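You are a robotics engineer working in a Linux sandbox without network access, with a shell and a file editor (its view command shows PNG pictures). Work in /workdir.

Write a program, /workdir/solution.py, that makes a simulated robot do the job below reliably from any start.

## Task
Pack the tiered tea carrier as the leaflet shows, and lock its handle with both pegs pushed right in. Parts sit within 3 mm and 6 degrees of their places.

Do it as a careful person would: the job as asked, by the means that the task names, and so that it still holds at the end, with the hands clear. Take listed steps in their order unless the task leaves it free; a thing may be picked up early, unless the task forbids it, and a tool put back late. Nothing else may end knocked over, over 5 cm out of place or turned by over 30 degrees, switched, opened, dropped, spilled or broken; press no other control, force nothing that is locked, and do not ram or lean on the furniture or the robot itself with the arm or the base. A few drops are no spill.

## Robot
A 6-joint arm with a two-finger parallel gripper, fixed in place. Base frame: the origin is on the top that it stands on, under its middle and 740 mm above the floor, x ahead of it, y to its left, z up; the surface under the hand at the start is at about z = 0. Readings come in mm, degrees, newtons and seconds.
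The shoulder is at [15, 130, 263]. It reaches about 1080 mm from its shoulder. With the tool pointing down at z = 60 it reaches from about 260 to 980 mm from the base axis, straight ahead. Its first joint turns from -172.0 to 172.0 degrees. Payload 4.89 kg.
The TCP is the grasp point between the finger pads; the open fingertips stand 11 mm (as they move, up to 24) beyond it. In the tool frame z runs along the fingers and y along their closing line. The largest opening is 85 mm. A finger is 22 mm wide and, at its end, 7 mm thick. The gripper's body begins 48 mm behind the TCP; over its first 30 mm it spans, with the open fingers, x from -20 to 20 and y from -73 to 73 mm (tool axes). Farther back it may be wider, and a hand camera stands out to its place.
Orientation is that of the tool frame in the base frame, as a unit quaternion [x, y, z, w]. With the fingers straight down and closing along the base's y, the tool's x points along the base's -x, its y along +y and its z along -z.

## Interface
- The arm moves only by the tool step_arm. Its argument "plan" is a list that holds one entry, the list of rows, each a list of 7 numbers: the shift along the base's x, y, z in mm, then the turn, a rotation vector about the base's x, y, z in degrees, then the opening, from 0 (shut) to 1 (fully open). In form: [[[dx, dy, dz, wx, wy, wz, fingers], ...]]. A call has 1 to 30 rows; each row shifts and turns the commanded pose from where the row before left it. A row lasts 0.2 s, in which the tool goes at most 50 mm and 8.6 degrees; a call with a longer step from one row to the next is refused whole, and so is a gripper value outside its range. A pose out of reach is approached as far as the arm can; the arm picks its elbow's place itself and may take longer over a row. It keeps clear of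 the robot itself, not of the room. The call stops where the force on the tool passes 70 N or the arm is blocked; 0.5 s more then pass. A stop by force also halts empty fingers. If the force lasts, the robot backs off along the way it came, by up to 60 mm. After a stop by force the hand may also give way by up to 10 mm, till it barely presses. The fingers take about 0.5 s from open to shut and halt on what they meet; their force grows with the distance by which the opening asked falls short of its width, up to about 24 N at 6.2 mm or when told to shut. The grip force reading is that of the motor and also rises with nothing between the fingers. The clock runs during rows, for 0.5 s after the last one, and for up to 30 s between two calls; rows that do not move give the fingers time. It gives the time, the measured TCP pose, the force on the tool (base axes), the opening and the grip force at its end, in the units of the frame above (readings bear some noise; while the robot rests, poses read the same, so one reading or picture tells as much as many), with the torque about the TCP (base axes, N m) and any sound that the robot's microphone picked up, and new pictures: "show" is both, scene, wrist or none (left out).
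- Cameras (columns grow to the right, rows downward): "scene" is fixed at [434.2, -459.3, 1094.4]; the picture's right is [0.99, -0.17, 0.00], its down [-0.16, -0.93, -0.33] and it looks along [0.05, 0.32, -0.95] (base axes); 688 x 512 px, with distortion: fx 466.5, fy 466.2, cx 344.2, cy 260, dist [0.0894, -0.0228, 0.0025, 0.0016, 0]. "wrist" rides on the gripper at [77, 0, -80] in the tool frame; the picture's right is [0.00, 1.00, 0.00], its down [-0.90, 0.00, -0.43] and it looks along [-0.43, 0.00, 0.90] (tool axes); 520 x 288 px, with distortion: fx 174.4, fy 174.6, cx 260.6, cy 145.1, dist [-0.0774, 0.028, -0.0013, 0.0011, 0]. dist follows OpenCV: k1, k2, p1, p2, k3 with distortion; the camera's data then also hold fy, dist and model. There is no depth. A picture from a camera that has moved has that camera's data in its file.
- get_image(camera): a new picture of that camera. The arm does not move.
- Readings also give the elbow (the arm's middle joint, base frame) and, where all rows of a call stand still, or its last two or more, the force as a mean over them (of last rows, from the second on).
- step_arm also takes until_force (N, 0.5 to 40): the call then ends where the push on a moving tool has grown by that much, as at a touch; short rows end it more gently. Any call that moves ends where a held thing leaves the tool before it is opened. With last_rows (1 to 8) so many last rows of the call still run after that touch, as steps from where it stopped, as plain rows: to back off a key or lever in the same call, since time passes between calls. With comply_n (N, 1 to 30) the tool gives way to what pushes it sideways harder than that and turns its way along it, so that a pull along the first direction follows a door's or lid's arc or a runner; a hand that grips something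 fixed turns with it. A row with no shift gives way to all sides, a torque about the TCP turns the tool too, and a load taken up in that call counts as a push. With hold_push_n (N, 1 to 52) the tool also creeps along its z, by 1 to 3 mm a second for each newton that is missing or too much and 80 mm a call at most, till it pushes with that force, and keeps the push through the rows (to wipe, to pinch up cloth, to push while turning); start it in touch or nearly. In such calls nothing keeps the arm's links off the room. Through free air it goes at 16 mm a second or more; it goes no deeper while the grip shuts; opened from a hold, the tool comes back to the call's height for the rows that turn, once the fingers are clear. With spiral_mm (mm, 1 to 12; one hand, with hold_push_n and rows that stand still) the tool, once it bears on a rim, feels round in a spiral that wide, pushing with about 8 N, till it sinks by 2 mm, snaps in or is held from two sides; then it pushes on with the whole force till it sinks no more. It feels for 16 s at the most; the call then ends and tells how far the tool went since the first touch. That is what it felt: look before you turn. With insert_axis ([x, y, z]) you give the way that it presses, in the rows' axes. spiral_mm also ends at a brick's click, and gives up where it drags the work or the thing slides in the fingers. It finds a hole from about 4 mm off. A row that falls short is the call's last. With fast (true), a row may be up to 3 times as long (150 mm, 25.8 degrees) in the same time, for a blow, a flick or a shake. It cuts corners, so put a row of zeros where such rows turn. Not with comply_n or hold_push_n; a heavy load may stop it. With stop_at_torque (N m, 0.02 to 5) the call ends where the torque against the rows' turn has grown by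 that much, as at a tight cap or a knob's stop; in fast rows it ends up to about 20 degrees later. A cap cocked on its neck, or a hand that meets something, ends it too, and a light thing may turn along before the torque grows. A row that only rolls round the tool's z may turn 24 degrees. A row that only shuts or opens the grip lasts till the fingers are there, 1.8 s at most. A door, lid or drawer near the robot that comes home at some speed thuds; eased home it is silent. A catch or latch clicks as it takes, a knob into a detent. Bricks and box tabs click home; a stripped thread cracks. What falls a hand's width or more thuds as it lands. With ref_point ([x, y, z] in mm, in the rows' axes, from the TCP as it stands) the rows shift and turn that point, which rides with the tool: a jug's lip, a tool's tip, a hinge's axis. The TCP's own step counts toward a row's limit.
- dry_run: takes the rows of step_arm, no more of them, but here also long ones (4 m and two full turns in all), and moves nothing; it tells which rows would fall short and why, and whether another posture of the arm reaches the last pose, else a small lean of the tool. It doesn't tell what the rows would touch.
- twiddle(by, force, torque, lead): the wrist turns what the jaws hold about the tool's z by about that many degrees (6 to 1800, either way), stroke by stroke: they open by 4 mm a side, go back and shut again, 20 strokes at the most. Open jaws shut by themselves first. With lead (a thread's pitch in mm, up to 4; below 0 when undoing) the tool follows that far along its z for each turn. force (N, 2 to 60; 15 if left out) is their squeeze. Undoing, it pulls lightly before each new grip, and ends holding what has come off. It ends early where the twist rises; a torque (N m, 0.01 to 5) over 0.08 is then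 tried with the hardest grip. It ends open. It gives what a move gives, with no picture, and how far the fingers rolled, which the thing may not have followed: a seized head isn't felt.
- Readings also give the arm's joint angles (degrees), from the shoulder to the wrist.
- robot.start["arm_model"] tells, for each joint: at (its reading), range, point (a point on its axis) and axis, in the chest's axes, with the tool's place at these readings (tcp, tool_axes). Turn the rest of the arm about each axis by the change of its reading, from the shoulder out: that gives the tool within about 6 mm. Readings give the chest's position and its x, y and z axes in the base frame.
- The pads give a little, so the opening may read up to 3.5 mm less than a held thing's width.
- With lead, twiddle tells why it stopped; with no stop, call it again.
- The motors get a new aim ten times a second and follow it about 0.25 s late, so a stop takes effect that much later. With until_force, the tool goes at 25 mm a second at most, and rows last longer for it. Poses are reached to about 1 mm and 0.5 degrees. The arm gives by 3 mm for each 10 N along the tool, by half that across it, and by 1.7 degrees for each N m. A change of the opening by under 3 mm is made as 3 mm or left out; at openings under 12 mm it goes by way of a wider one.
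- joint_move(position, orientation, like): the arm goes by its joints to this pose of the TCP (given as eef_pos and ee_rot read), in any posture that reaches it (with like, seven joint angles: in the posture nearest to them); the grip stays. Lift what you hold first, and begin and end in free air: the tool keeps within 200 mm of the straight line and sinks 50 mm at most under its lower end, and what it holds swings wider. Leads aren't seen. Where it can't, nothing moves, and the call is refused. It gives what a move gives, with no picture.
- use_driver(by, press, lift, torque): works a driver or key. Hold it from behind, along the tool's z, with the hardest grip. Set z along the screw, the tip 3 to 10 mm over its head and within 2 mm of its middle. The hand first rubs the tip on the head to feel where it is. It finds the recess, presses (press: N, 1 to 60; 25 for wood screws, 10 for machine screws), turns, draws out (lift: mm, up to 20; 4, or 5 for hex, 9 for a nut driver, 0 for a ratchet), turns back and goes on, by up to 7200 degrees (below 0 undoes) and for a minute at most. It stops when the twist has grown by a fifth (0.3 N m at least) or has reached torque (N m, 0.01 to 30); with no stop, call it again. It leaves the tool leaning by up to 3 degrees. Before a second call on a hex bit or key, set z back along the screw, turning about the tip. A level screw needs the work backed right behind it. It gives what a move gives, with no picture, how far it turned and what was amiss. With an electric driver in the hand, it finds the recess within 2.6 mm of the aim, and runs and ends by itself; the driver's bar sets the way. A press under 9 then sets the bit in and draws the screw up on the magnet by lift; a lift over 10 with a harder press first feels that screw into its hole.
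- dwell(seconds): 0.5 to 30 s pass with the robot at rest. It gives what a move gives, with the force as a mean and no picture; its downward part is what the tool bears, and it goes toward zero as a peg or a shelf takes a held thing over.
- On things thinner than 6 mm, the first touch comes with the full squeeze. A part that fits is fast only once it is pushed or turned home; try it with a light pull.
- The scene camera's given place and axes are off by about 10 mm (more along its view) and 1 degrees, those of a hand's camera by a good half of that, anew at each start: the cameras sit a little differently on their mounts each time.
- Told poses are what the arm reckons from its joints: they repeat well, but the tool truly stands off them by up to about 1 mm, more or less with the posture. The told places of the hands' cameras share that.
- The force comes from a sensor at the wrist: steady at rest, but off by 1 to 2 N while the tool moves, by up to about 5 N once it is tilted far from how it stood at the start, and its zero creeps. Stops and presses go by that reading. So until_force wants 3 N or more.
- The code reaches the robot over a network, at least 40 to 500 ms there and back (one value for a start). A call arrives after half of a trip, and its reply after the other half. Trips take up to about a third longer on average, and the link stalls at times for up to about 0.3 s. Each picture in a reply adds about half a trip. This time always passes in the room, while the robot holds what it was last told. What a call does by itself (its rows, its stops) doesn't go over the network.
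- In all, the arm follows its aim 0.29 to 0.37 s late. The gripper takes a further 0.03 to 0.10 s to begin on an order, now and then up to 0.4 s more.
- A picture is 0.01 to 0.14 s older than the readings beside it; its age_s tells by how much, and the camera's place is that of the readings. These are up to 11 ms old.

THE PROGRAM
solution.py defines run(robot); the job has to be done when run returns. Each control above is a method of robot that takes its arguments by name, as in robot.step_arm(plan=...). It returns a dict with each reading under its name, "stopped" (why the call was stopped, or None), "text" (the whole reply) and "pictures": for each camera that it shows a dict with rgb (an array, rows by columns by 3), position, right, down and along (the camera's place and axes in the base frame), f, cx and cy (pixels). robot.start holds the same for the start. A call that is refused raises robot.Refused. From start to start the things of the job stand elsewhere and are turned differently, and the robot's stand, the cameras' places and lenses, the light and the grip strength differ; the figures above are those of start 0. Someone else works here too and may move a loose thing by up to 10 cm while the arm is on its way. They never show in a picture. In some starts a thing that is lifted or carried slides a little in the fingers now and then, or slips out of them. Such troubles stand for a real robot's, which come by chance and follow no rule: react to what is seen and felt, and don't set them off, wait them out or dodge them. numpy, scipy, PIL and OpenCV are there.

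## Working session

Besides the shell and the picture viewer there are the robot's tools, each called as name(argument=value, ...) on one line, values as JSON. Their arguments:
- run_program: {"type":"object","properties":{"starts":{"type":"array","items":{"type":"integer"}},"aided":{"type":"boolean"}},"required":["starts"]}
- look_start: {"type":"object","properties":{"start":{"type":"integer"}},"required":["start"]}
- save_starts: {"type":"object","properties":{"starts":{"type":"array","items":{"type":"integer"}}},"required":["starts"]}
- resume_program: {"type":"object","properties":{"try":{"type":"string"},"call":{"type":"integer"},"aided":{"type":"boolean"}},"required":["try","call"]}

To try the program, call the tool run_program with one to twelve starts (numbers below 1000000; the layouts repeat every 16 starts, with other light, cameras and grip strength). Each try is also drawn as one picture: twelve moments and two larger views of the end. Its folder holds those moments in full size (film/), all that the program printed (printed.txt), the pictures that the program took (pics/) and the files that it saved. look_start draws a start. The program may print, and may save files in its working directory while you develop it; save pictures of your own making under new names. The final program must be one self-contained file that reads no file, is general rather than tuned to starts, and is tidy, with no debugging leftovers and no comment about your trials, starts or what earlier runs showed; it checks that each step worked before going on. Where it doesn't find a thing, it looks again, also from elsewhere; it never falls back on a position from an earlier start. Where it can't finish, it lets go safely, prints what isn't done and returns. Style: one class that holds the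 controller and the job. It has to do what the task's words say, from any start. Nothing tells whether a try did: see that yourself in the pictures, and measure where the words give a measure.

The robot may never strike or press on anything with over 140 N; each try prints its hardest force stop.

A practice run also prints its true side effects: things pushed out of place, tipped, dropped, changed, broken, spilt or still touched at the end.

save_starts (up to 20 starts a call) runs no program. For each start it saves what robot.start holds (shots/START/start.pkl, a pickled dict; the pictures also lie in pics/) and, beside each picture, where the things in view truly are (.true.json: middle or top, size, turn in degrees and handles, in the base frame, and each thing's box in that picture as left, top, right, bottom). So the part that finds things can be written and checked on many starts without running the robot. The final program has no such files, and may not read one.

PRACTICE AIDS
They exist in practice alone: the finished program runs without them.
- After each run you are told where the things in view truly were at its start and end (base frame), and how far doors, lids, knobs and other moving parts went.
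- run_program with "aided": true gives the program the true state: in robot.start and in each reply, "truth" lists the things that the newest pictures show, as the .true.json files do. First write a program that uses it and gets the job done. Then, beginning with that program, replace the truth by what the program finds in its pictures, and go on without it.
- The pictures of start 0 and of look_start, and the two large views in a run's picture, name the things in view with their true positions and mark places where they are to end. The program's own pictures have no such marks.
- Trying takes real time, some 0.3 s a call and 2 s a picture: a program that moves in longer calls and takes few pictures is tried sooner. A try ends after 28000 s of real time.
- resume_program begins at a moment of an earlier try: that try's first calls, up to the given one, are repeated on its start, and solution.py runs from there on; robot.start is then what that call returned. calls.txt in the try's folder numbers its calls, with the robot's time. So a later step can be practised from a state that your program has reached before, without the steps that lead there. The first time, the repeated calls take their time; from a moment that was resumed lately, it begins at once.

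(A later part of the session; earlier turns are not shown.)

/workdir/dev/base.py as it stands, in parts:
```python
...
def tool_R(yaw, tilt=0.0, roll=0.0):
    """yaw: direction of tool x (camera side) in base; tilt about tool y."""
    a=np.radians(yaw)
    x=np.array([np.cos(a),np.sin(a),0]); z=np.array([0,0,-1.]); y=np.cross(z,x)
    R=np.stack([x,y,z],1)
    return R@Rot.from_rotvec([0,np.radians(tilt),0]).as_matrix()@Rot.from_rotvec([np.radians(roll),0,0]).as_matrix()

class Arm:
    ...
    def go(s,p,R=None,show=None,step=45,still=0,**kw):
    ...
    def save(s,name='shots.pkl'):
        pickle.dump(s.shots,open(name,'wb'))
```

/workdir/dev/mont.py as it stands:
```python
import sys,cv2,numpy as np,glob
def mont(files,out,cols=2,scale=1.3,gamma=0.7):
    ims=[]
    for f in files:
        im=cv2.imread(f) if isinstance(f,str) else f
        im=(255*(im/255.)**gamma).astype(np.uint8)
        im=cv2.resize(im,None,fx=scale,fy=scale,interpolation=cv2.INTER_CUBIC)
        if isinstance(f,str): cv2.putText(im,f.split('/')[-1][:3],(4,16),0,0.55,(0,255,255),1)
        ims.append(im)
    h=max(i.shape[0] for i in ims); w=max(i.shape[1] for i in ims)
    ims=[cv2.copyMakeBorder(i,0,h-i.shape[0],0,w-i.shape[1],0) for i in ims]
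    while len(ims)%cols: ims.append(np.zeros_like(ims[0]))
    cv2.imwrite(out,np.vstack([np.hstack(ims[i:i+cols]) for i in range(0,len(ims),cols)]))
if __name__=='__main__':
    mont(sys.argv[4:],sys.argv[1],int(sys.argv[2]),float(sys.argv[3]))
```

View /workdir/v/a.png

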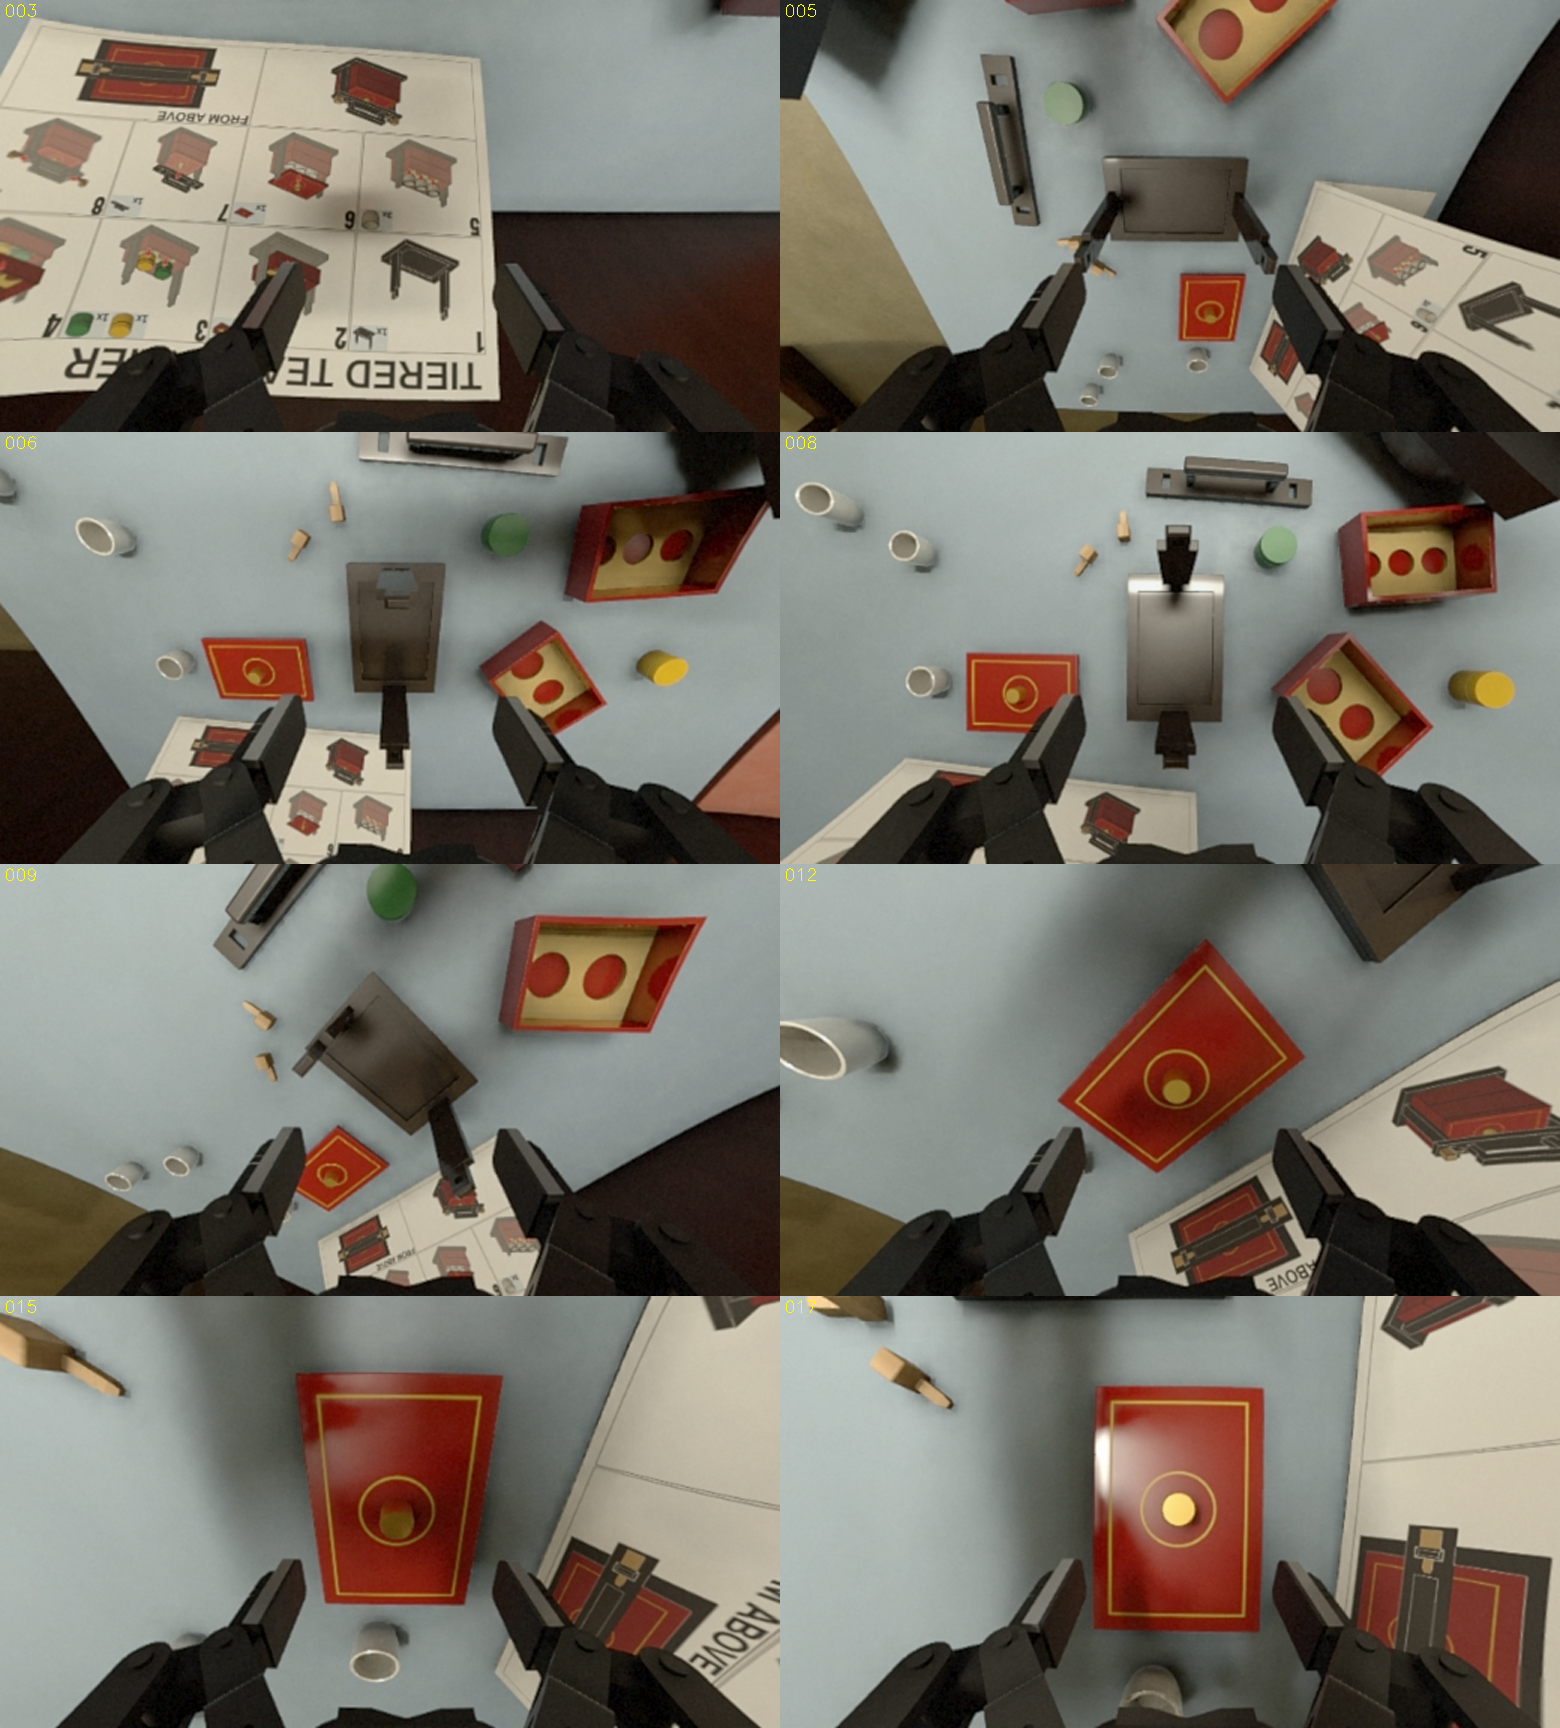

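View /workdir/runs/002_start0/film.png

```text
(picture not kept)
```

```bash
cd /workdir; cat > dev/ex2.py <<'EOF'

def run(robot):
    a=Arm(robot)
    T={}
    for t in robot.start['truth']: T.setdefault(t['name'],[]).append(t)
    def view(target,yaw,tilt,dist,show='wrist',tag=''):
        R=tool_R(yaw,tilt)
        along=R@np.array([-0.43,0,0.90]); cam=np.array(target)-dist*along
        p=cam-R@np.array([77,0,-80.])
        a.go(p,R,show=show,still=1); a.shots[-1]['tag']=tag
    def up(z=260): a.go([a.p[0],a.p[1],z])
    a.go([450,100,330],tool_R(180))
    # small moves
    for d in [(0,0,0),(0.5,0,0),(0.5,0,0),(0.5,0,0),(-0.5,0,0),(-0.5,0,0),(-0.5,0,0),(0,1,0),(0,1,0),(0,-1,0),(0,-1,0),(0,0,-1),(0,0,-1),(0,0,1),(0,0,1),(0,0,0)]:
        a.last=robot.step_arm(plan=[[[*d,0,0,0,1]]]); print(d,a.last['eef_pos'],a.last['ee_rot'],a.last['wrist_force'])
    c=T['caddy tier'][0]['centre']; c=[c[0],c[1],30]
    a.go([c[0],c[1],260],tool_R(180))
    for y,t,d in [(180,0,200),(180,20,180),(270,0,200),(225,0,200),(120,0,200),(180,-15,200)]: view(c,y,t,d,tag='caddy tier')
    up()
    c=T['yellow tea caddy'][0]['centre']
    a.go([c[0],c[1],260],tool_R(230))
    for y,t,d in [(230,0,150),(230,-25,160),(290,0,150),(170,10,150)]: view(c,y,t,d,tag='yellow')
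    up()
    a.go([350,120,260],tool_R(90))
    c=T['cup tier'][0]['centre']; c=[c[0]+30,c[1],30]
    for y,t,d in [(50,0,220),(50,-15,220),(90,0,220),(20,0,220)]: view(c,y,t,d,tag='cup tier')
    up()
    a.go([380,-100,260],tool_R(133))
    c=T['carrier handle'][0]['centre']; c=[c[0],c[1],20]
    for y,t,d in [(133,0,200),(43,0,200),(43,-20,200),(90,0,200),(180,0,200),(223,0,200)]: view(c,y,t,d,tag='handle')
    up()
    c=T['locking peg'][0]['centre']
    a.go([c[0],c[1],260],tool_R(142))
    for y,t,d in [(142,0,135),(142,-25,135),(232,0,135),(190,0,135)]: view(c,y,t,d,tag='peg')
    up()
    c=T['tasting cup'][1]['centre']
    a.go([c[0],c[1],260],tool_R(180))
    for y,t,d in [(180,0,150),(180,20,150),(120,-25,160),(240,0,150)]: view(c,y,t,d,tag='cup')
    up(300)
    c=T['carrier frame'][0]['centre']
    u=np.array([np.cos(np.radians(46)),np.sin(np.radians(46)),0])
    p=np.array([c[0],c[1],155])-85*u
    a.go([p[0],p[1],300],tool_R(226))
    for y,t,d in [(226,0,150),(226,-25,150),(226,-45,150),(180,-25,150),(136,0,150),(136,-25,150)]: view(p,y,t,d,tag='tenon')
    up(300)
    for y,t,d in [(136,0,290),(136,15,290),(180,0,290),(226,10,290)]: view([c[0],c[1],40],y,t,d,tag='frame',show='both')
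    a.save()
    up(300)
    a.go([400,0,300],tool_R(180))
    for tgt in [(0,160),(-31,213),(202,102),(218,104),(234,-16),(124,200),(157,185),(260,0),(300,0),(949,419),(1040,0)]:
        for z in (20,150):
            d=np.array([tgt[0],tgt[1],z])-a.p
            r=robot.dry_run(plan=[[[*map(float,d),0,0,0,1]]])
            print(tgt,z,{k:v for k,v in r.items() if k not in('truth',)})
EOF
cat dev/base.py dev/ex2.py > solution.py
```

```text
(no output)
```

run_program(starts=[0], aided=true)

```text
start 0: the program ran to its end; ended at 131 s after 93 calls; force stops 0; side effects: none; picture: runs/003_start0/film.png
truly, at the start (base frame, mm): carrier frame middle [523.0, -25.0, 84.0], turned 46.0 degrees; caddy tier middle [413.0, 185.0, 26.0], turned -90.0 degrees; green tea caddy middle [337.0, -29.0, 17.0], turned -76.0 degrees; yellow tea caddy middle [260.0, 300.0, 17.0], turned 5.0 degrees; cup tier middle [218.0, 104.0, 26.0], turned -40.0 degrees; tasting cup middle [729.0, -485.0, 17.0], turned 174.0 degrees; tasting cup middle [691.0, -370.0, 17.0], turned -95.0 degrees; tasting cup middle [798.0, -224.0, 17.0], turned 94.0 degrees; carrier lid middle [719.0, -125.0, 16.0], turned 136.0 degrees; carrier handle middle [317.0, -134.0, 26.0], turned 133.0 degrees; locking peg middle [458.0, -195.0, 10.0], turned 52.0 degrees; locking peg middle [533.0, -196.0, 10.0], turned -171.0 degrees
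truly, at the end (base frame, mm): carrier frame middle [523.0, -25.0, 84.0], turned 46.0 degrees; caddy tier middle [413.0, 185.0, 26.0], turned -90.0 degrees; green tea caddy middle [337.0, -29.0, 17.0], turned -76.0 degrees; yellow tea caddy middle [260.0, 300.0, 17.0], turned 5.0 degrees; cup tier middle [218.0, 104.0, 26.0], turned -40.0 degrees; tasting cup middle [729.0, -485.0, 17.0], turned 174.0 degrees; tasting cup middle [691.0, -370.0, 17.0], turned -95.0 degrees; tasting cup middle [798.0, -224.0, 17.0], turned 94.0 degrees; carrier lid middle [719.0, -125.0, 16.0], turned 136.0 degrees; carrier handle middle [317.0, -134.0, 26.0], turned 133.0 degrees; locking peg middle [458.0, -195.0, 10.0], turned 52.0 degrees; locking peg middle [533.0, -196.0, 10.0], turned -171.0 degrees
xt': "would fall short: row 1 (row 1: the arm would meet the robot's body; short by 18.0 mm and 0.0 degrees; no clear posture reaches the last pose from here; it does with the tool turned by [-11.0, 11.0, 0.0] degrees about the base axes)", 'would fall short': "row 1 (row 1: the arm would meet the robot's body; short by 18.0 mm and 0.0 degrees; no clear posture reaches the last pose from here; it does with the tool turned by [-11.0, 11.0, 0.0] degrees about the base axes)", 'pictures': {}}
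(300, 0) 20 {'stopped': None, 'text': "would fall short: row 1 (row 1: the arm would meet the robot's body; short by 80.0 mm and 0.0 degrees; another posture of the arm reaches the last pose)", 'would fall short': "row 1 (row 1: the arm would meet the robot's body; short by 80.0 mm and 0.0 degrees; another posture of the arm reaches the last pose)", 'pictures': {}}
(300, 0) 150 {'stopped': None, 'text': 'every row is in reach', 'every row is in reach': '', 'pictures': {}}
(949, 419) 20 {'stopped': None, 'text': 'would fall short: row 1 (row 1: joint 3 at its end (1 is at the shoulder); short by 61.0 mm and 0.0 degrees; no clear posture reaches the last pose from here)', 'would fall short': 'row 1 (row 1: joint 3 at its end (1 is at the shoulder); short by 61.0 mm and 0.0 degrees; no clear posture reaches the last pose from here)', 'pictures': {}}
(949, 419) 150 {'stopped': None, 'text': 'would fall short: row 1 (row 1: joint 3 at its end (1 is at the shoulder); short by 71.0 mm and 0.0 degrees; no clear posture reaches the last pose from here)', 'would fall short': 'row 1 (row 1: joint 3 at its end (1 is at the shoulder); short by 71.0 mm and 0.0 degrees; no clear posture reaches the last pose from here)', 'pictures': {}}
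(1040, 0) 20 {'stopped': None, 'text': 'would fall short: row 1 (row 1: joint 3 at its end (1 is at the shoulder); short by 57.0 mm and 0.0 degrees; no clear posture reaches the last pose from here)', 'would fall short': 'row 1 (row 1: joint 3 at its end (1 is at the shoulder); short by 57.0 mm and 0.0 degrees; no clear posture reaches the last pose from here)', 'pictures': {}}
(1040, 0) 150 {'stopped': None, 'text': 'would fall short: row 1 (row 1: joint 3 at its end (1 is at the shoulder); short by 67.0 mm and 0.0 degrees; no clear posture reaches the last pose from here)', 'would fall short': 'row 1 (row 1: joint 3 at its end (1 is at the shoulder); short by 67.0 mm and 0.0 degrees; no clear posture reaches the last pose from here)', 'pictures': {}}
```

```bash
cd /workdir; sed -n 1,18p runs/003_start0/printed.txt | cut -c1-150; grep -a '^go' runs/003_start0/printed.txt | awk -F'ang err' '{split($2,a," "); if (a[1]>0.7) print}' | cut -c1-200; grep -a "stopped" runs/003_start0/printed.txt | sed "s/'would fall short'.*//; s/{'stopped': None, 'text'://; s/, 'every.*//" | cut -c1-260; ls runs/003_start0/pics/*wrist.png | wc -l; P=$(ls runs/003_start0/pics/*wrist.png | tail -n +2); python3 dev/mont.py v/a.png 3 1.1 $(echo $P | cut -d' ' -f1-15);  python3 dev/mont.py v/b.png 3 1.1 $(echo $P | cut -d' ' -f16-40)
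```

```text
go [450 100 330] -> [449.6, 100.4, 329.7] ang err 0.43 [-5.2, -13.6, 0.0, 119.1, 105.8, 89.8, -5.2] [0.1, 0.5, 0.5] 1.9
(0, 0, 0) [449.9, 100.5, 329.6] [-0.001, 1.0, 0.0, 0.001] [0.3, 0.4, 0.1]
(0.5, 0, 0) [450.9, 100.6, 329.4] [-0.001, 1.0, 0.0, 0.001] [0.2, 0.2, 0.1]
(0.5, 0, 0) [450.9, 100.6, 329.5] [-0.001, 1.0, 0.0, 0.001] [0.2, 0.2, -0.2]
(0.5, 0, 0) [452.0, 100.2, 329.6] [-0.001, 1.0, 0.0, 0.001] [0.3, -0.3, 0.0]
(-0.5, 0, 0) [450.9, 100.5, 329.4] [-0.001, 1.0, 0.0, 0.001] [0.0, -0.3, -0.3]
(-0.5, 0, 0) [450.9, 100.4, 329.3] [-0.001, 1.0, 0.0, 0.001] [0.3, -0.2, -0.1]
(-0.5, 0, 0) [450.0, 100.3, 329.5] [-0.001, 1.0, 0.0, 0.001] [0.2, -0.2, -0.2]
(0, 1, 0) [450.0, 100.3, 329.5] [-0.001, 1.0, 0.0, 0.001] [0.0, -0.2, -0.5]
(0, 1, 0) [450.0, 101.5, 329.5] [-0.001, 1.0, 0.0, 0.001] [0.2, -0.2, 0.3]
(0, -1, 0) [450.0, 101.5, 329.6] [-0.001, 1.0, 0.0, 0.001] [0.0, -0.3, 0.1]
(0, -1, 0) [450.1, 100.6, 329.5] [-0.001, 1.0, 0.0, 0.001] [-0.1, -0.1, 0.2]
(0, 0, -1) [449.7, 99.6, 328.3] [-0.001, 1.0, 0.0, 0.001] [0.7, -0.3, 0.3]
(0, 0, -1) [449.8, 99.6, 327.3] [-0.001, 1.0, 0.0, 0.001] [0.6, 0.3, 0.3]
(0, 0, 1) [450.0, 99.7, 328.4] [-0.001, 1.0, 0.0, 0.001] [0.7, 0.3, 0.5]
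(0, 0, 1) [449.6, 99.8, 329.4] [-0.001, 1.0, 0.0, 0.001] [0.5, 0.3, 0.2]
(0, 0, 0) [449.6, 99.8, 329.4] [-0.001, 1.0, 0.0, 0.001] [0.5, 0.4, 0.3]
go [413. 185. 260.] -> [413.3, 185.4, 260.4] ang err 0.20 [8.1, -9.9, 0.0, 127.1, 117.4, 90.1, 8.0] [0.0, 0.1, -0.3] 16.8
go [247.4 285.   78.5] -> [253.9, 292.9, 76.1] ang err 8.23 [29.8, 16.2, 0.0, 159.0, 191.0, 84.3, -19.4] [0.1, 0.7, 0.1] 38.0
go [248.  121.6 148. ] -> [249.8, 122.5, 146.7] ang err 2.92 [-2.4, -33.0, 0.0, 158.9, 125.5, 90.9, 90.4] [0.3, 0.3, 0.5] 54.1
(0, 160) 20  "would fall short: row 1 (row 1: the arm would meet the robot's body; short by 340.0 mm and 0.0 degrees; no clear posture reaches the last pose from here)", 
(0, 160) 150  "would fall short: row 1 (row 1: the arm would meet the robot's body; short by 275.0 mm and 0.0 degrees; no clear posture reaches the last pose from here; it does with the tool turned by [-11.0, -11.0, 0.0] degrees about the base axes)", 
(-31, 213) 20  "would fall short: row 1 (row 1: the arm would meet the robot's body; short by 378.0 mm and 0.0 degrees; another posture of the arm reaches the last pose)", 
(-31, 213) 150  "would fall short: row 1 (row 1: the arm would meet the robot's body; short by 312.0 mm and 0.0 degrees; another posture of the arm reaches the last pose)", 
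(202, 102) 20  "would fall short: row 1 (row 1: the arm would meet the robot's body; short by 156.0 mm and 0.0 degrees; no clear posture reaches the last pose from here; it does with the tool turned by [0.0, 15.0, 0.0] degrees about the base axes)", 
(202, 102) 150  "would fall short: row 1 (row 1: the arm would meet the robot's body; short by 87.0 mm and 0.0 degrees; no clear posture reaches the last pose from here; it does with the tool turned by [-30.0, 0.0, 0.0] degrees about the base axes)", 
(218, 104) 20  "would fall short: row 1 (row 1: the arm would meet the robot's body; short by 145.0 mm and 0.0 degrees; no clear posture reaches the last pose from here; it does with the tool turned by [0.0, 15.0, 0.0] degrees about the base axes)", 
(218, 104) 150  "would fall short: row 1 (row 1: the arm would meet the robot's body; short by 70.0 mm and 0.0 degrees; no clear posture reaches the last pose from here; it does with the tool turned by [-11.0, 11.0, 0.0] degrees about the base axes)", 
(234, -16) 20  "would fall short: row 1 (row 1: the arm would meet the robot's body; short by 134.0 mm and 0.0 degrees; no clear posture reaches the last pose from here; it does with the tool turned by [0.0, 15.0, 0.0] degrees about the base axes)", 
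(234, -16) 150  "would fall short: row 1 (row 1: the arm would meet the robot's body; short by 31.0 mm and 0.0 degrees; no clear posture reaches the last pose from here; it does with the tool turned by [0.0, 15.0, 0.0] degrees about the base axes)", 
(124, 200) 20  "would fall short: row 1 (row 1: the arm would meet the robot's body; short by 230.0 mm and 0.0 degrees; no clear posture reaches the last pose from here; it does with the tool turned by [-11.0, -11.0, 0.0] degrees about the base axes)", 
(124, 200) 150  "would fall short: row 1 (row 1: the arm would meet the robot's body; short by 160.0 mm and 0.0 degrees; no clear posture reaches the last pose from here; it does with the tool turned by [0.0, -15.0, 0.0] degrees about the base axes)", 
(157, 185) 20  "would fall short: row 1 (row 1: the arm would meet the robot's body; short by 188.0 mm and 0.0 degrees; no clear posture reaches the last pose from here; it does with the tool turned by [0.0, 15.0, 0.0] degrees about the base axes)", 
(157, 185) 150  "would fall short: row 1 (row 1: the arm would meet the robot's body; short by 122.0 mm and 0.0 degrees; no clear posture reaches the last pose from here; it does with the tool turned by [-11.0, 11.0, 0.0] degrees about the base axes)", 
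(260, 0) 20  "would fall short: row 1 (row 1: the arm would meet the robot's body; short by 116.0 mm and 0.0 degrees; no clear posture reaches the last pose from here; it does with the tool turned by [-15.0, 0.0, 0.0] degrees about the base axes)", 
(260, 0) 150  "would fall short: row 1 (row 1: the arm would meet the robot's body; short by 18.0 mm and 0.0 degrees; no clear posture reaches the last pose from here; it does with the tool turned by [-11.0, 11.0, 0.0] degrees about the base axes)", 
(300, 0) 20  "would fall short: row 1 (row 1: the arm would meet the robot's body; short by 80.0 mm and 0.0 degrees; another posture of the arm reaches the last pose)", 
(300, 0) 150  'every row is in reach'
(949, 419) 20  'would fall short: row 1 (row 1: joint 3 at its end (1 is at the shoulder); short by 61.0 mm and 0.0 degrees; no clear posture reaches the last pose from here)', 
(949, 419) 150  'would fall short: row 1 (row 1: joint 3 at its end (1 is at the shoulder); short by 71.0 mm and 0.0 degrees; no clear posture reaches the last pose from here)', 
(1040, 0) 20  'would fall short: row 1 (row 1: joint 3 at its end (1 is at the shoulder); short by 57.0 mm and 0.0 degrees; no clear posture reaches the last pose from here)', 
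(1040, 0) 150  'would fall short: row 1 (row 1: joint 3 at its end (1 is at the shoulder); short by 67.0 mm and 0.0 degrees; no clear posture reaches the last pose from here)', 
39
```

View /workdir/v/a.png

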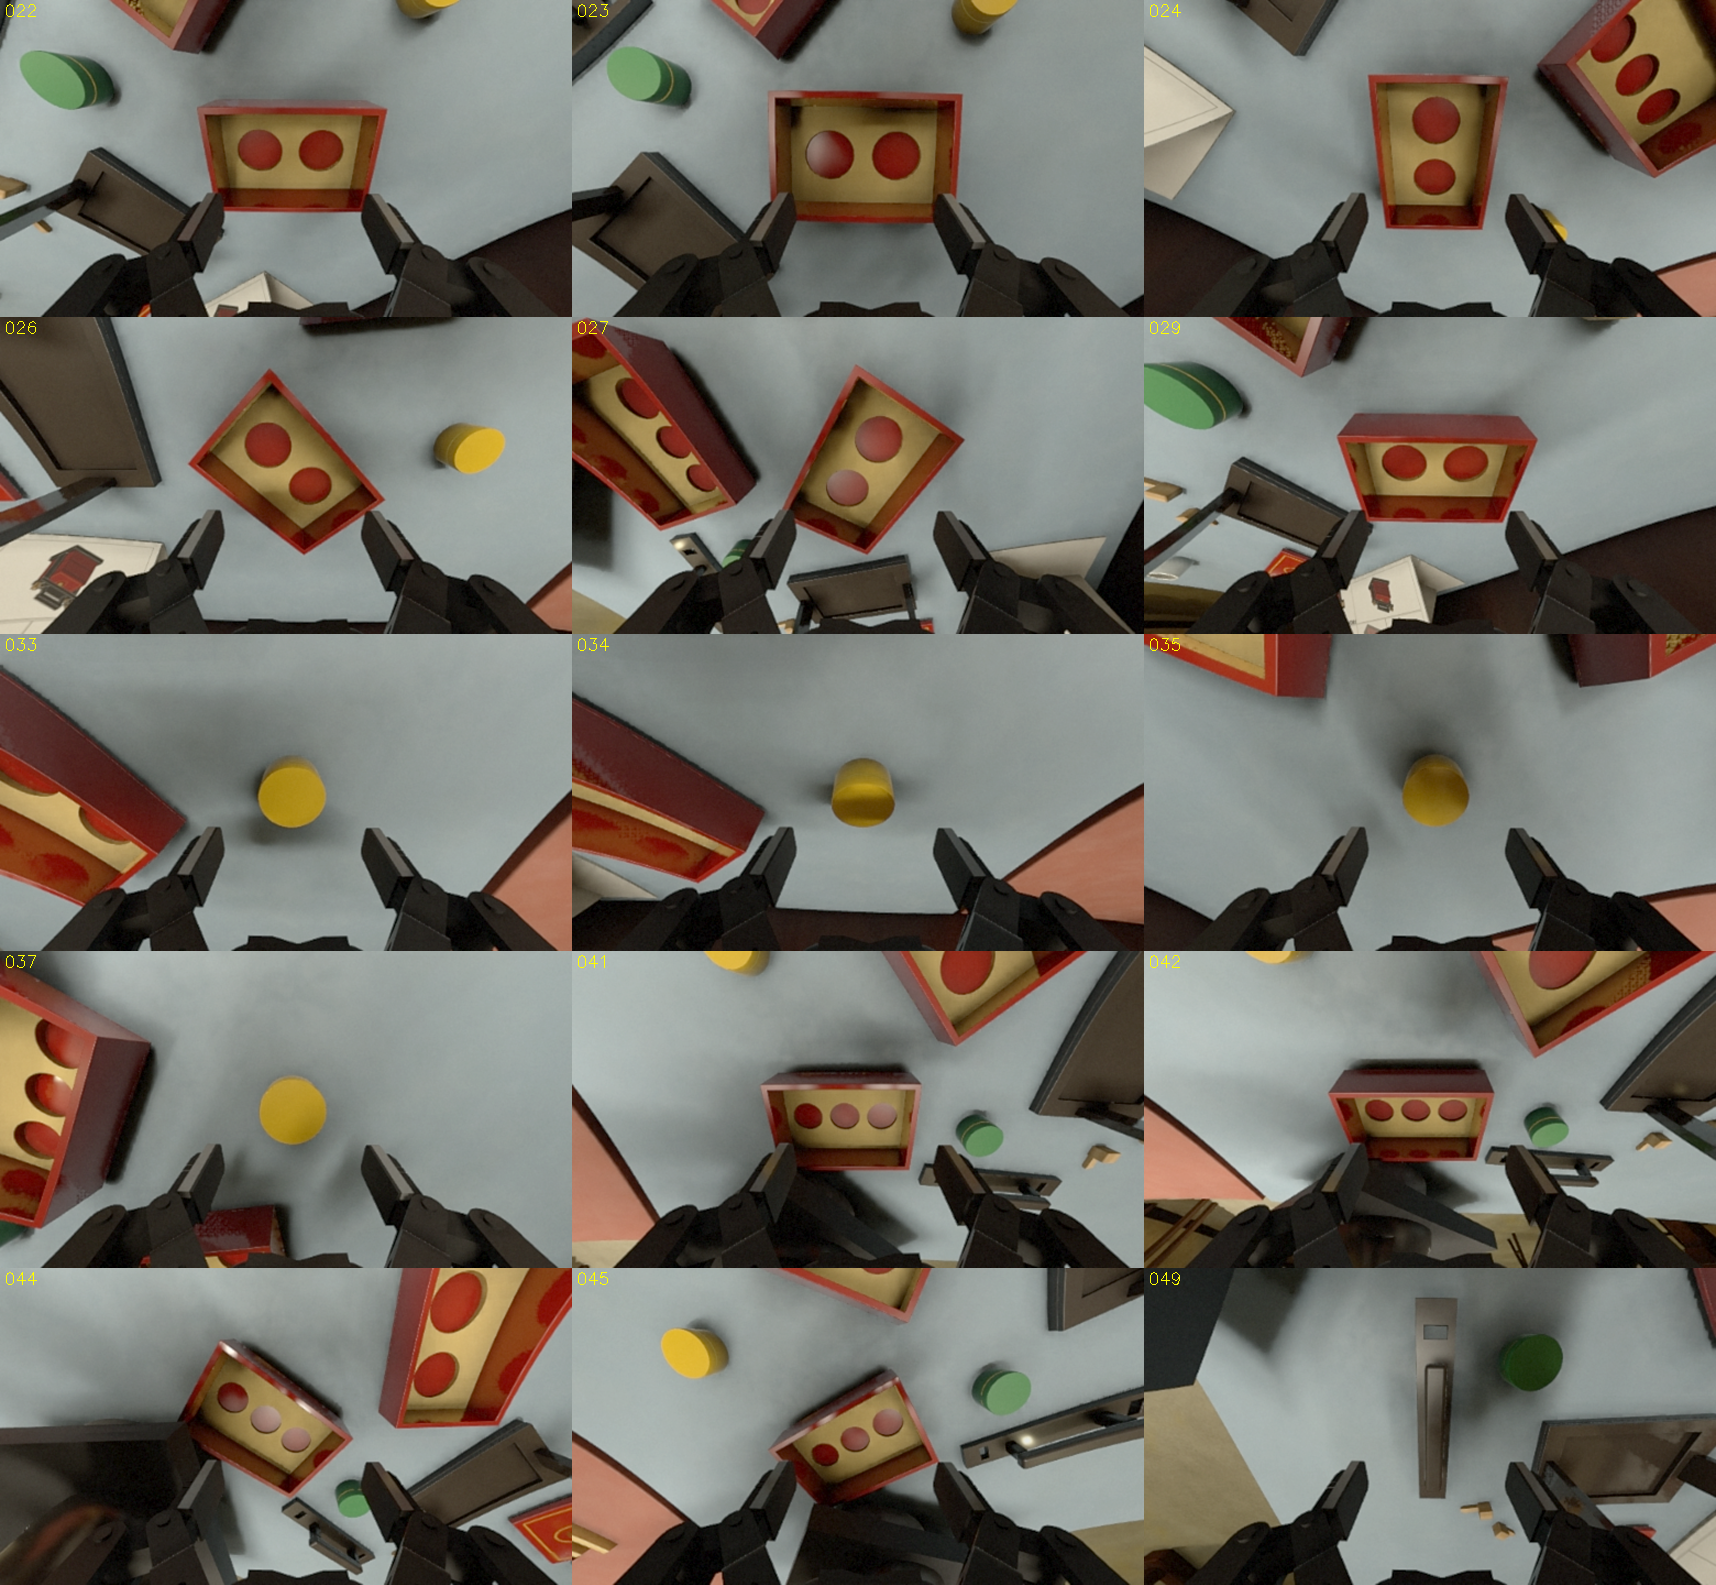

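View /workdir/v/b.png

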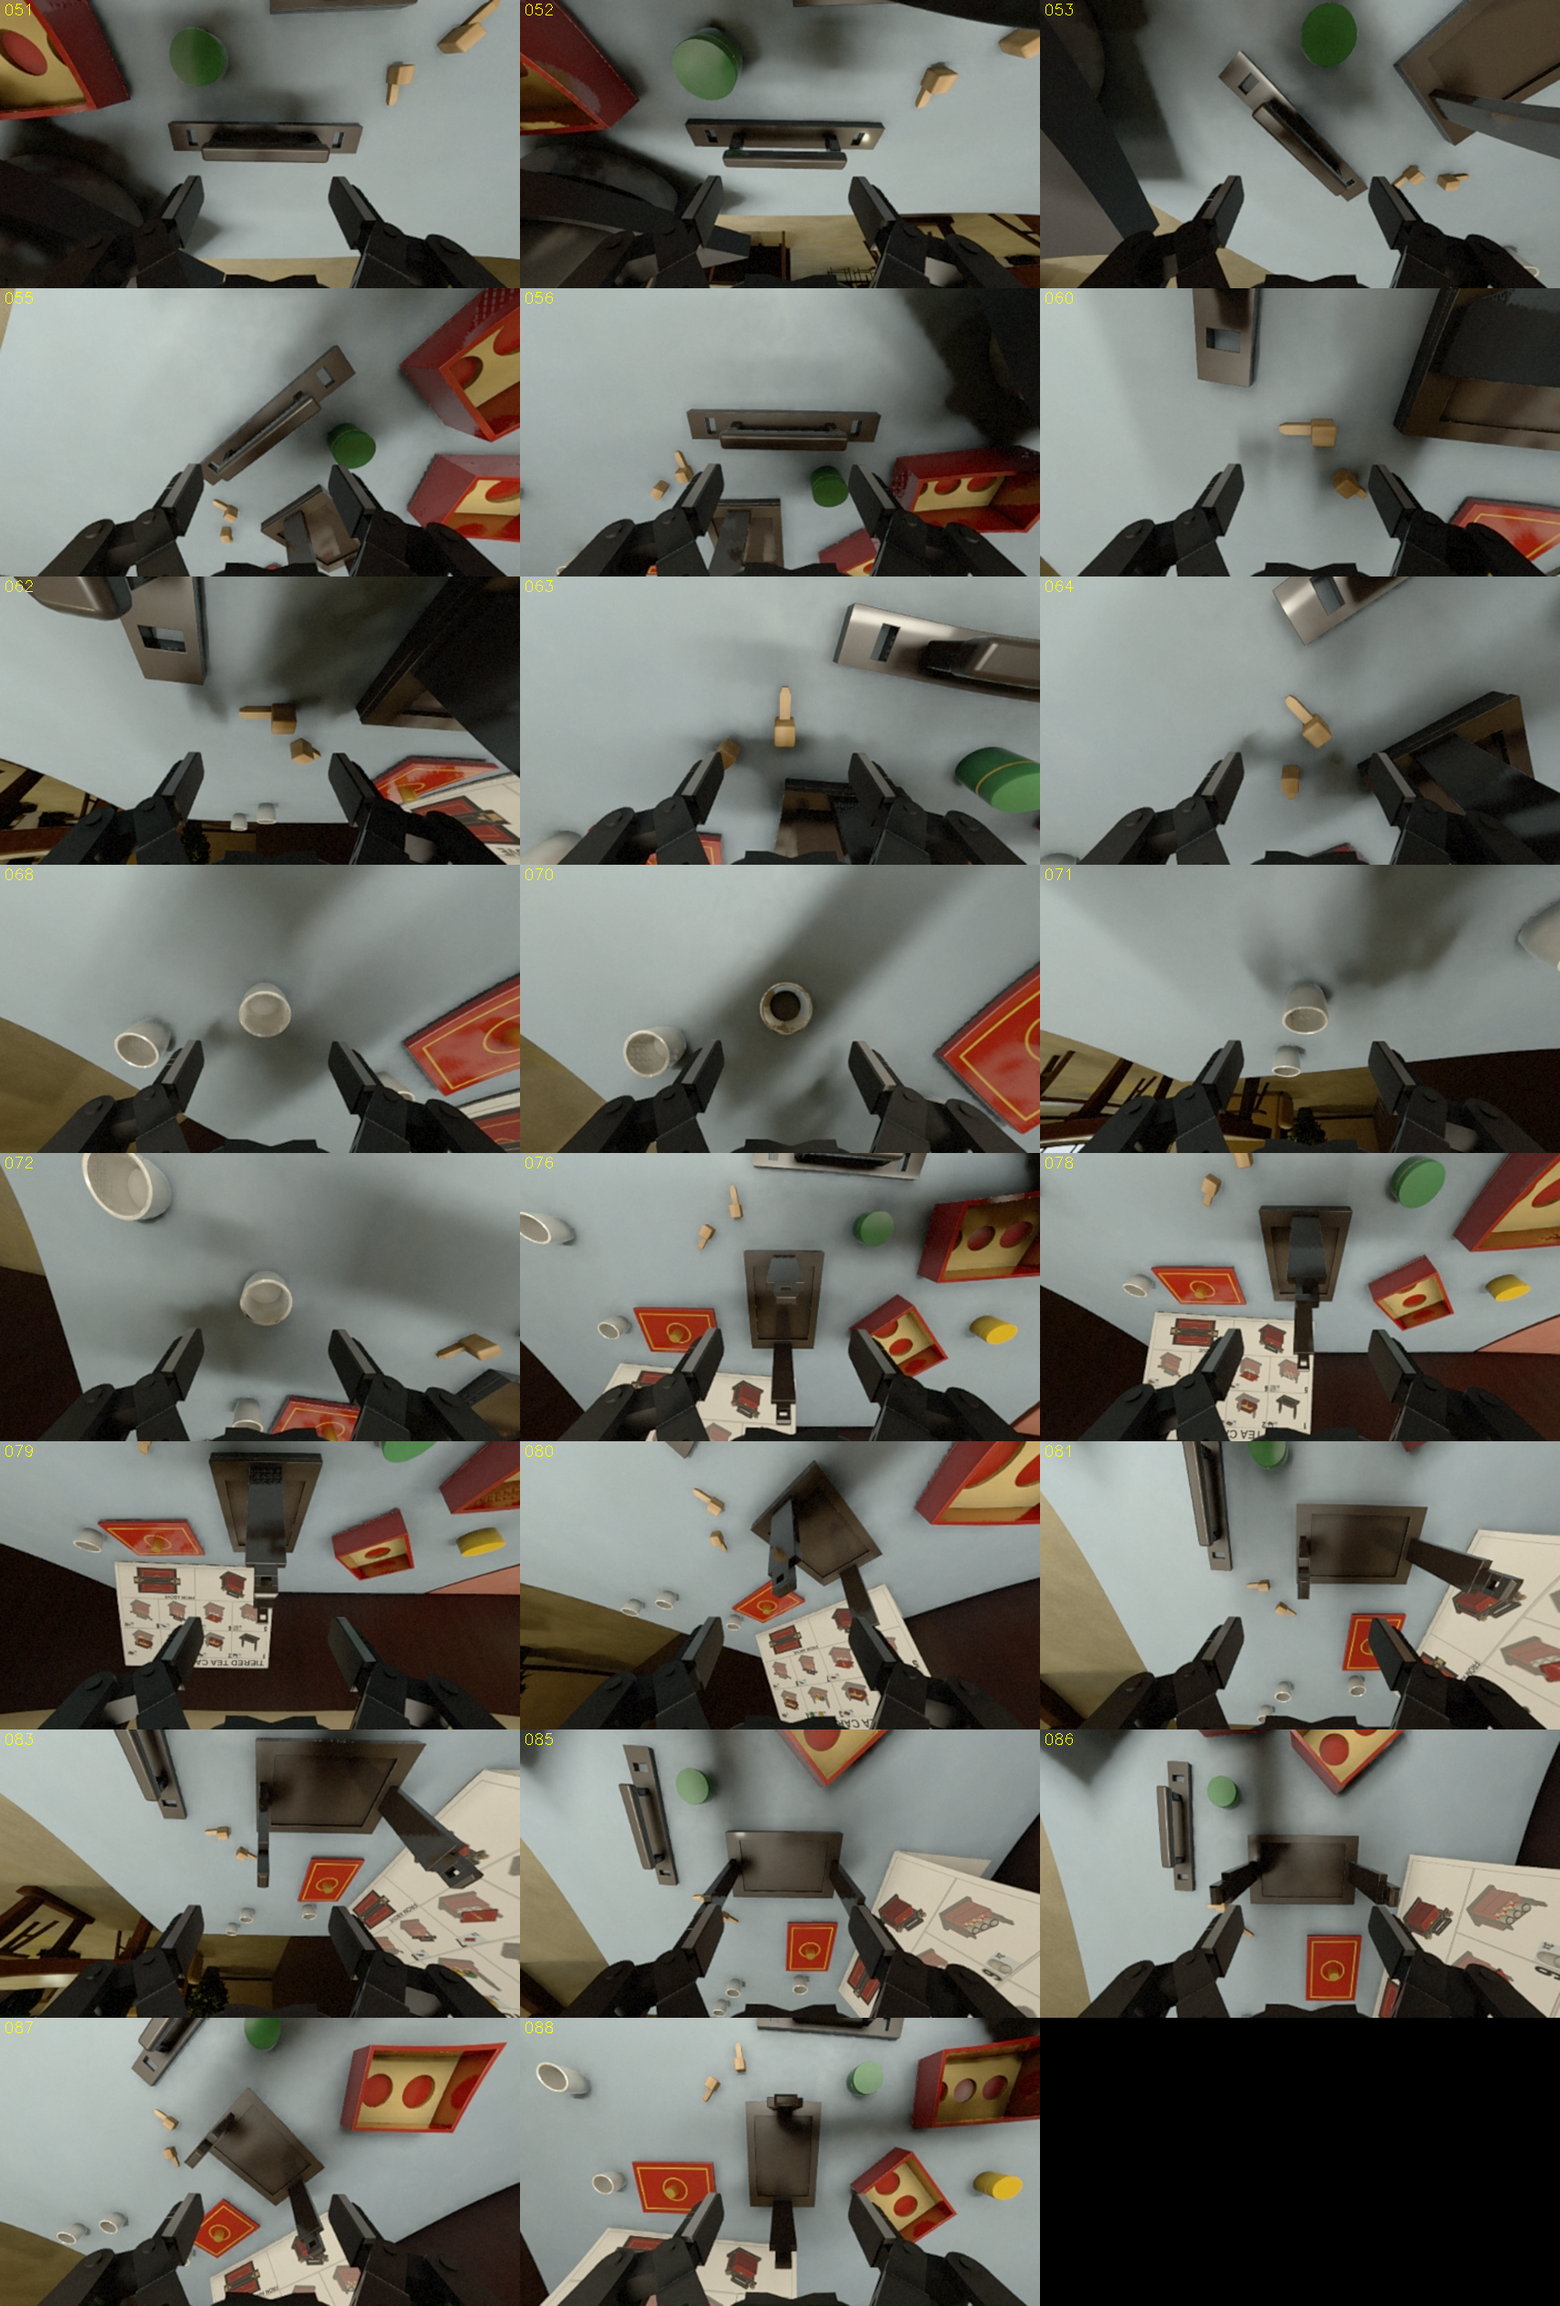

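```bash
cd /workdir; cat > dev/crop.py <<'EOF'
import cv2,numpy as np
def crops(spec,out,cols=3,size=(520,420),gamma=0.6):
    ims=[]
    for f,x,y,w in spec:
        im=cv2.imread(f) if isinstance(f,str) else f
        s=size[0]/w
        M=np.array([[s,0,size[0]/2-s*x],[0,s,size[1]/2-s*y]])
        im=cv2.warpAffine((255*(im/255.)**gamma).astype(np.uint8),M,size,flags=cv2.INTER_CUBIC)
        ims.append(im)
    while len(ims)%cols: ims.append(np.zeros_like(ims[0]))
    cv2.imwrite(out,np.vstack([np.hstack(ims[i:i+cols]) for i in range(0,len(ims),cols)]))
EOF
python3 -c "
import sys; sys.path.insert(0,'dev')
from crop import *
P='runs/003_start0/pics/%03d_wrist.png'
crops([(P%60,268,145,80),(P%62,268,142,80),(P%63,265,140,90),(P%79,265,140,90),(P%83,400,130,110),(P%83,263,125,110),(P%52,320,140,110),(P%62,150,55,150),(P%71,265,145,90)],'v/a.png',size=(480,380))
"
```

```text
(no output)
```

View /workdir/v/a.png

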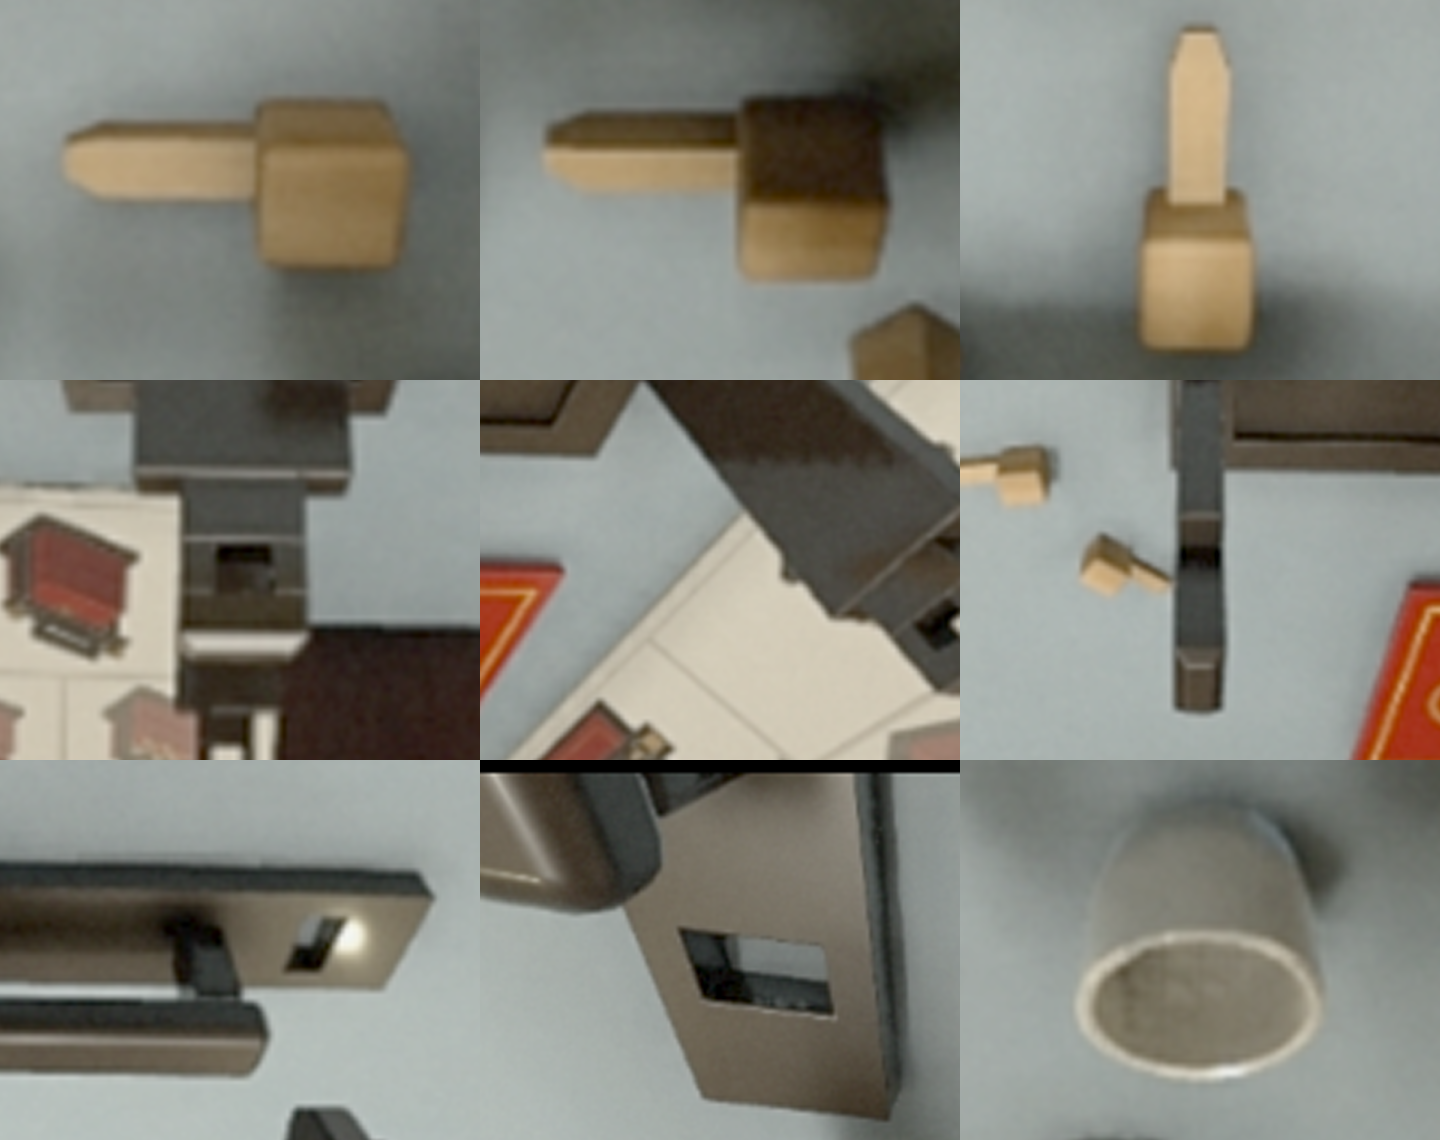

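save_starts(starts=[16,17,18,19,20,21,22,23,24,25,26,27,28,29,30,31])

```text
shots/16: start.pkl, pics/000_scene.true.json, pics/000_wrist.true.json
shots/17: start.pkl, pics/000_scene.true.json, pics/000_wrist.true.json
shots/18: start.pkl, pics/000_scene.true.json, pics/000_wrist.true.json
shots/19: start.pkl, pics/000_scene.true.json, pics/000_wrist.true.json
shots/20: start.pkl, pics/000_scene.true.json, pics/000_wrist.true.json
shots/21: start.pkl, pics/000_scene.true.json, pics/000_wrist.true.json
shots/22: start.pkl, pics/000_scene.true.json, pics/000_wrist.true.json
shots/23: start.pkl, pics/000_scene.true.json, pics/000_wrist.true.json
shots/24: start.pkl, pics/000_scene.true.json, pics/000_wrist.true.json
shots/25: start.pkl, pics/000_scene.true.json, pics/000_wrist.true.json
shots/26: start.pkl, pics/000_scene.true.json, pics/000_wrist.true.json
shots/27: start.pkl, pics/000_scene.true.json, pics/000_wrist.true.json
shots/28: start.pkl, pics/000_scene.true.json, pics/000_wrist.true.json
shots/29: start.pkl, pics/000_scene.true.json, pics/000_wrist.true.json
shots/30: start.pkl, pics/000_scene.true.json, pics/000_wrist.true.json
shots/31: start.pkl, pics/000_scene.true.json, pics/000_wrist.true.json
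```

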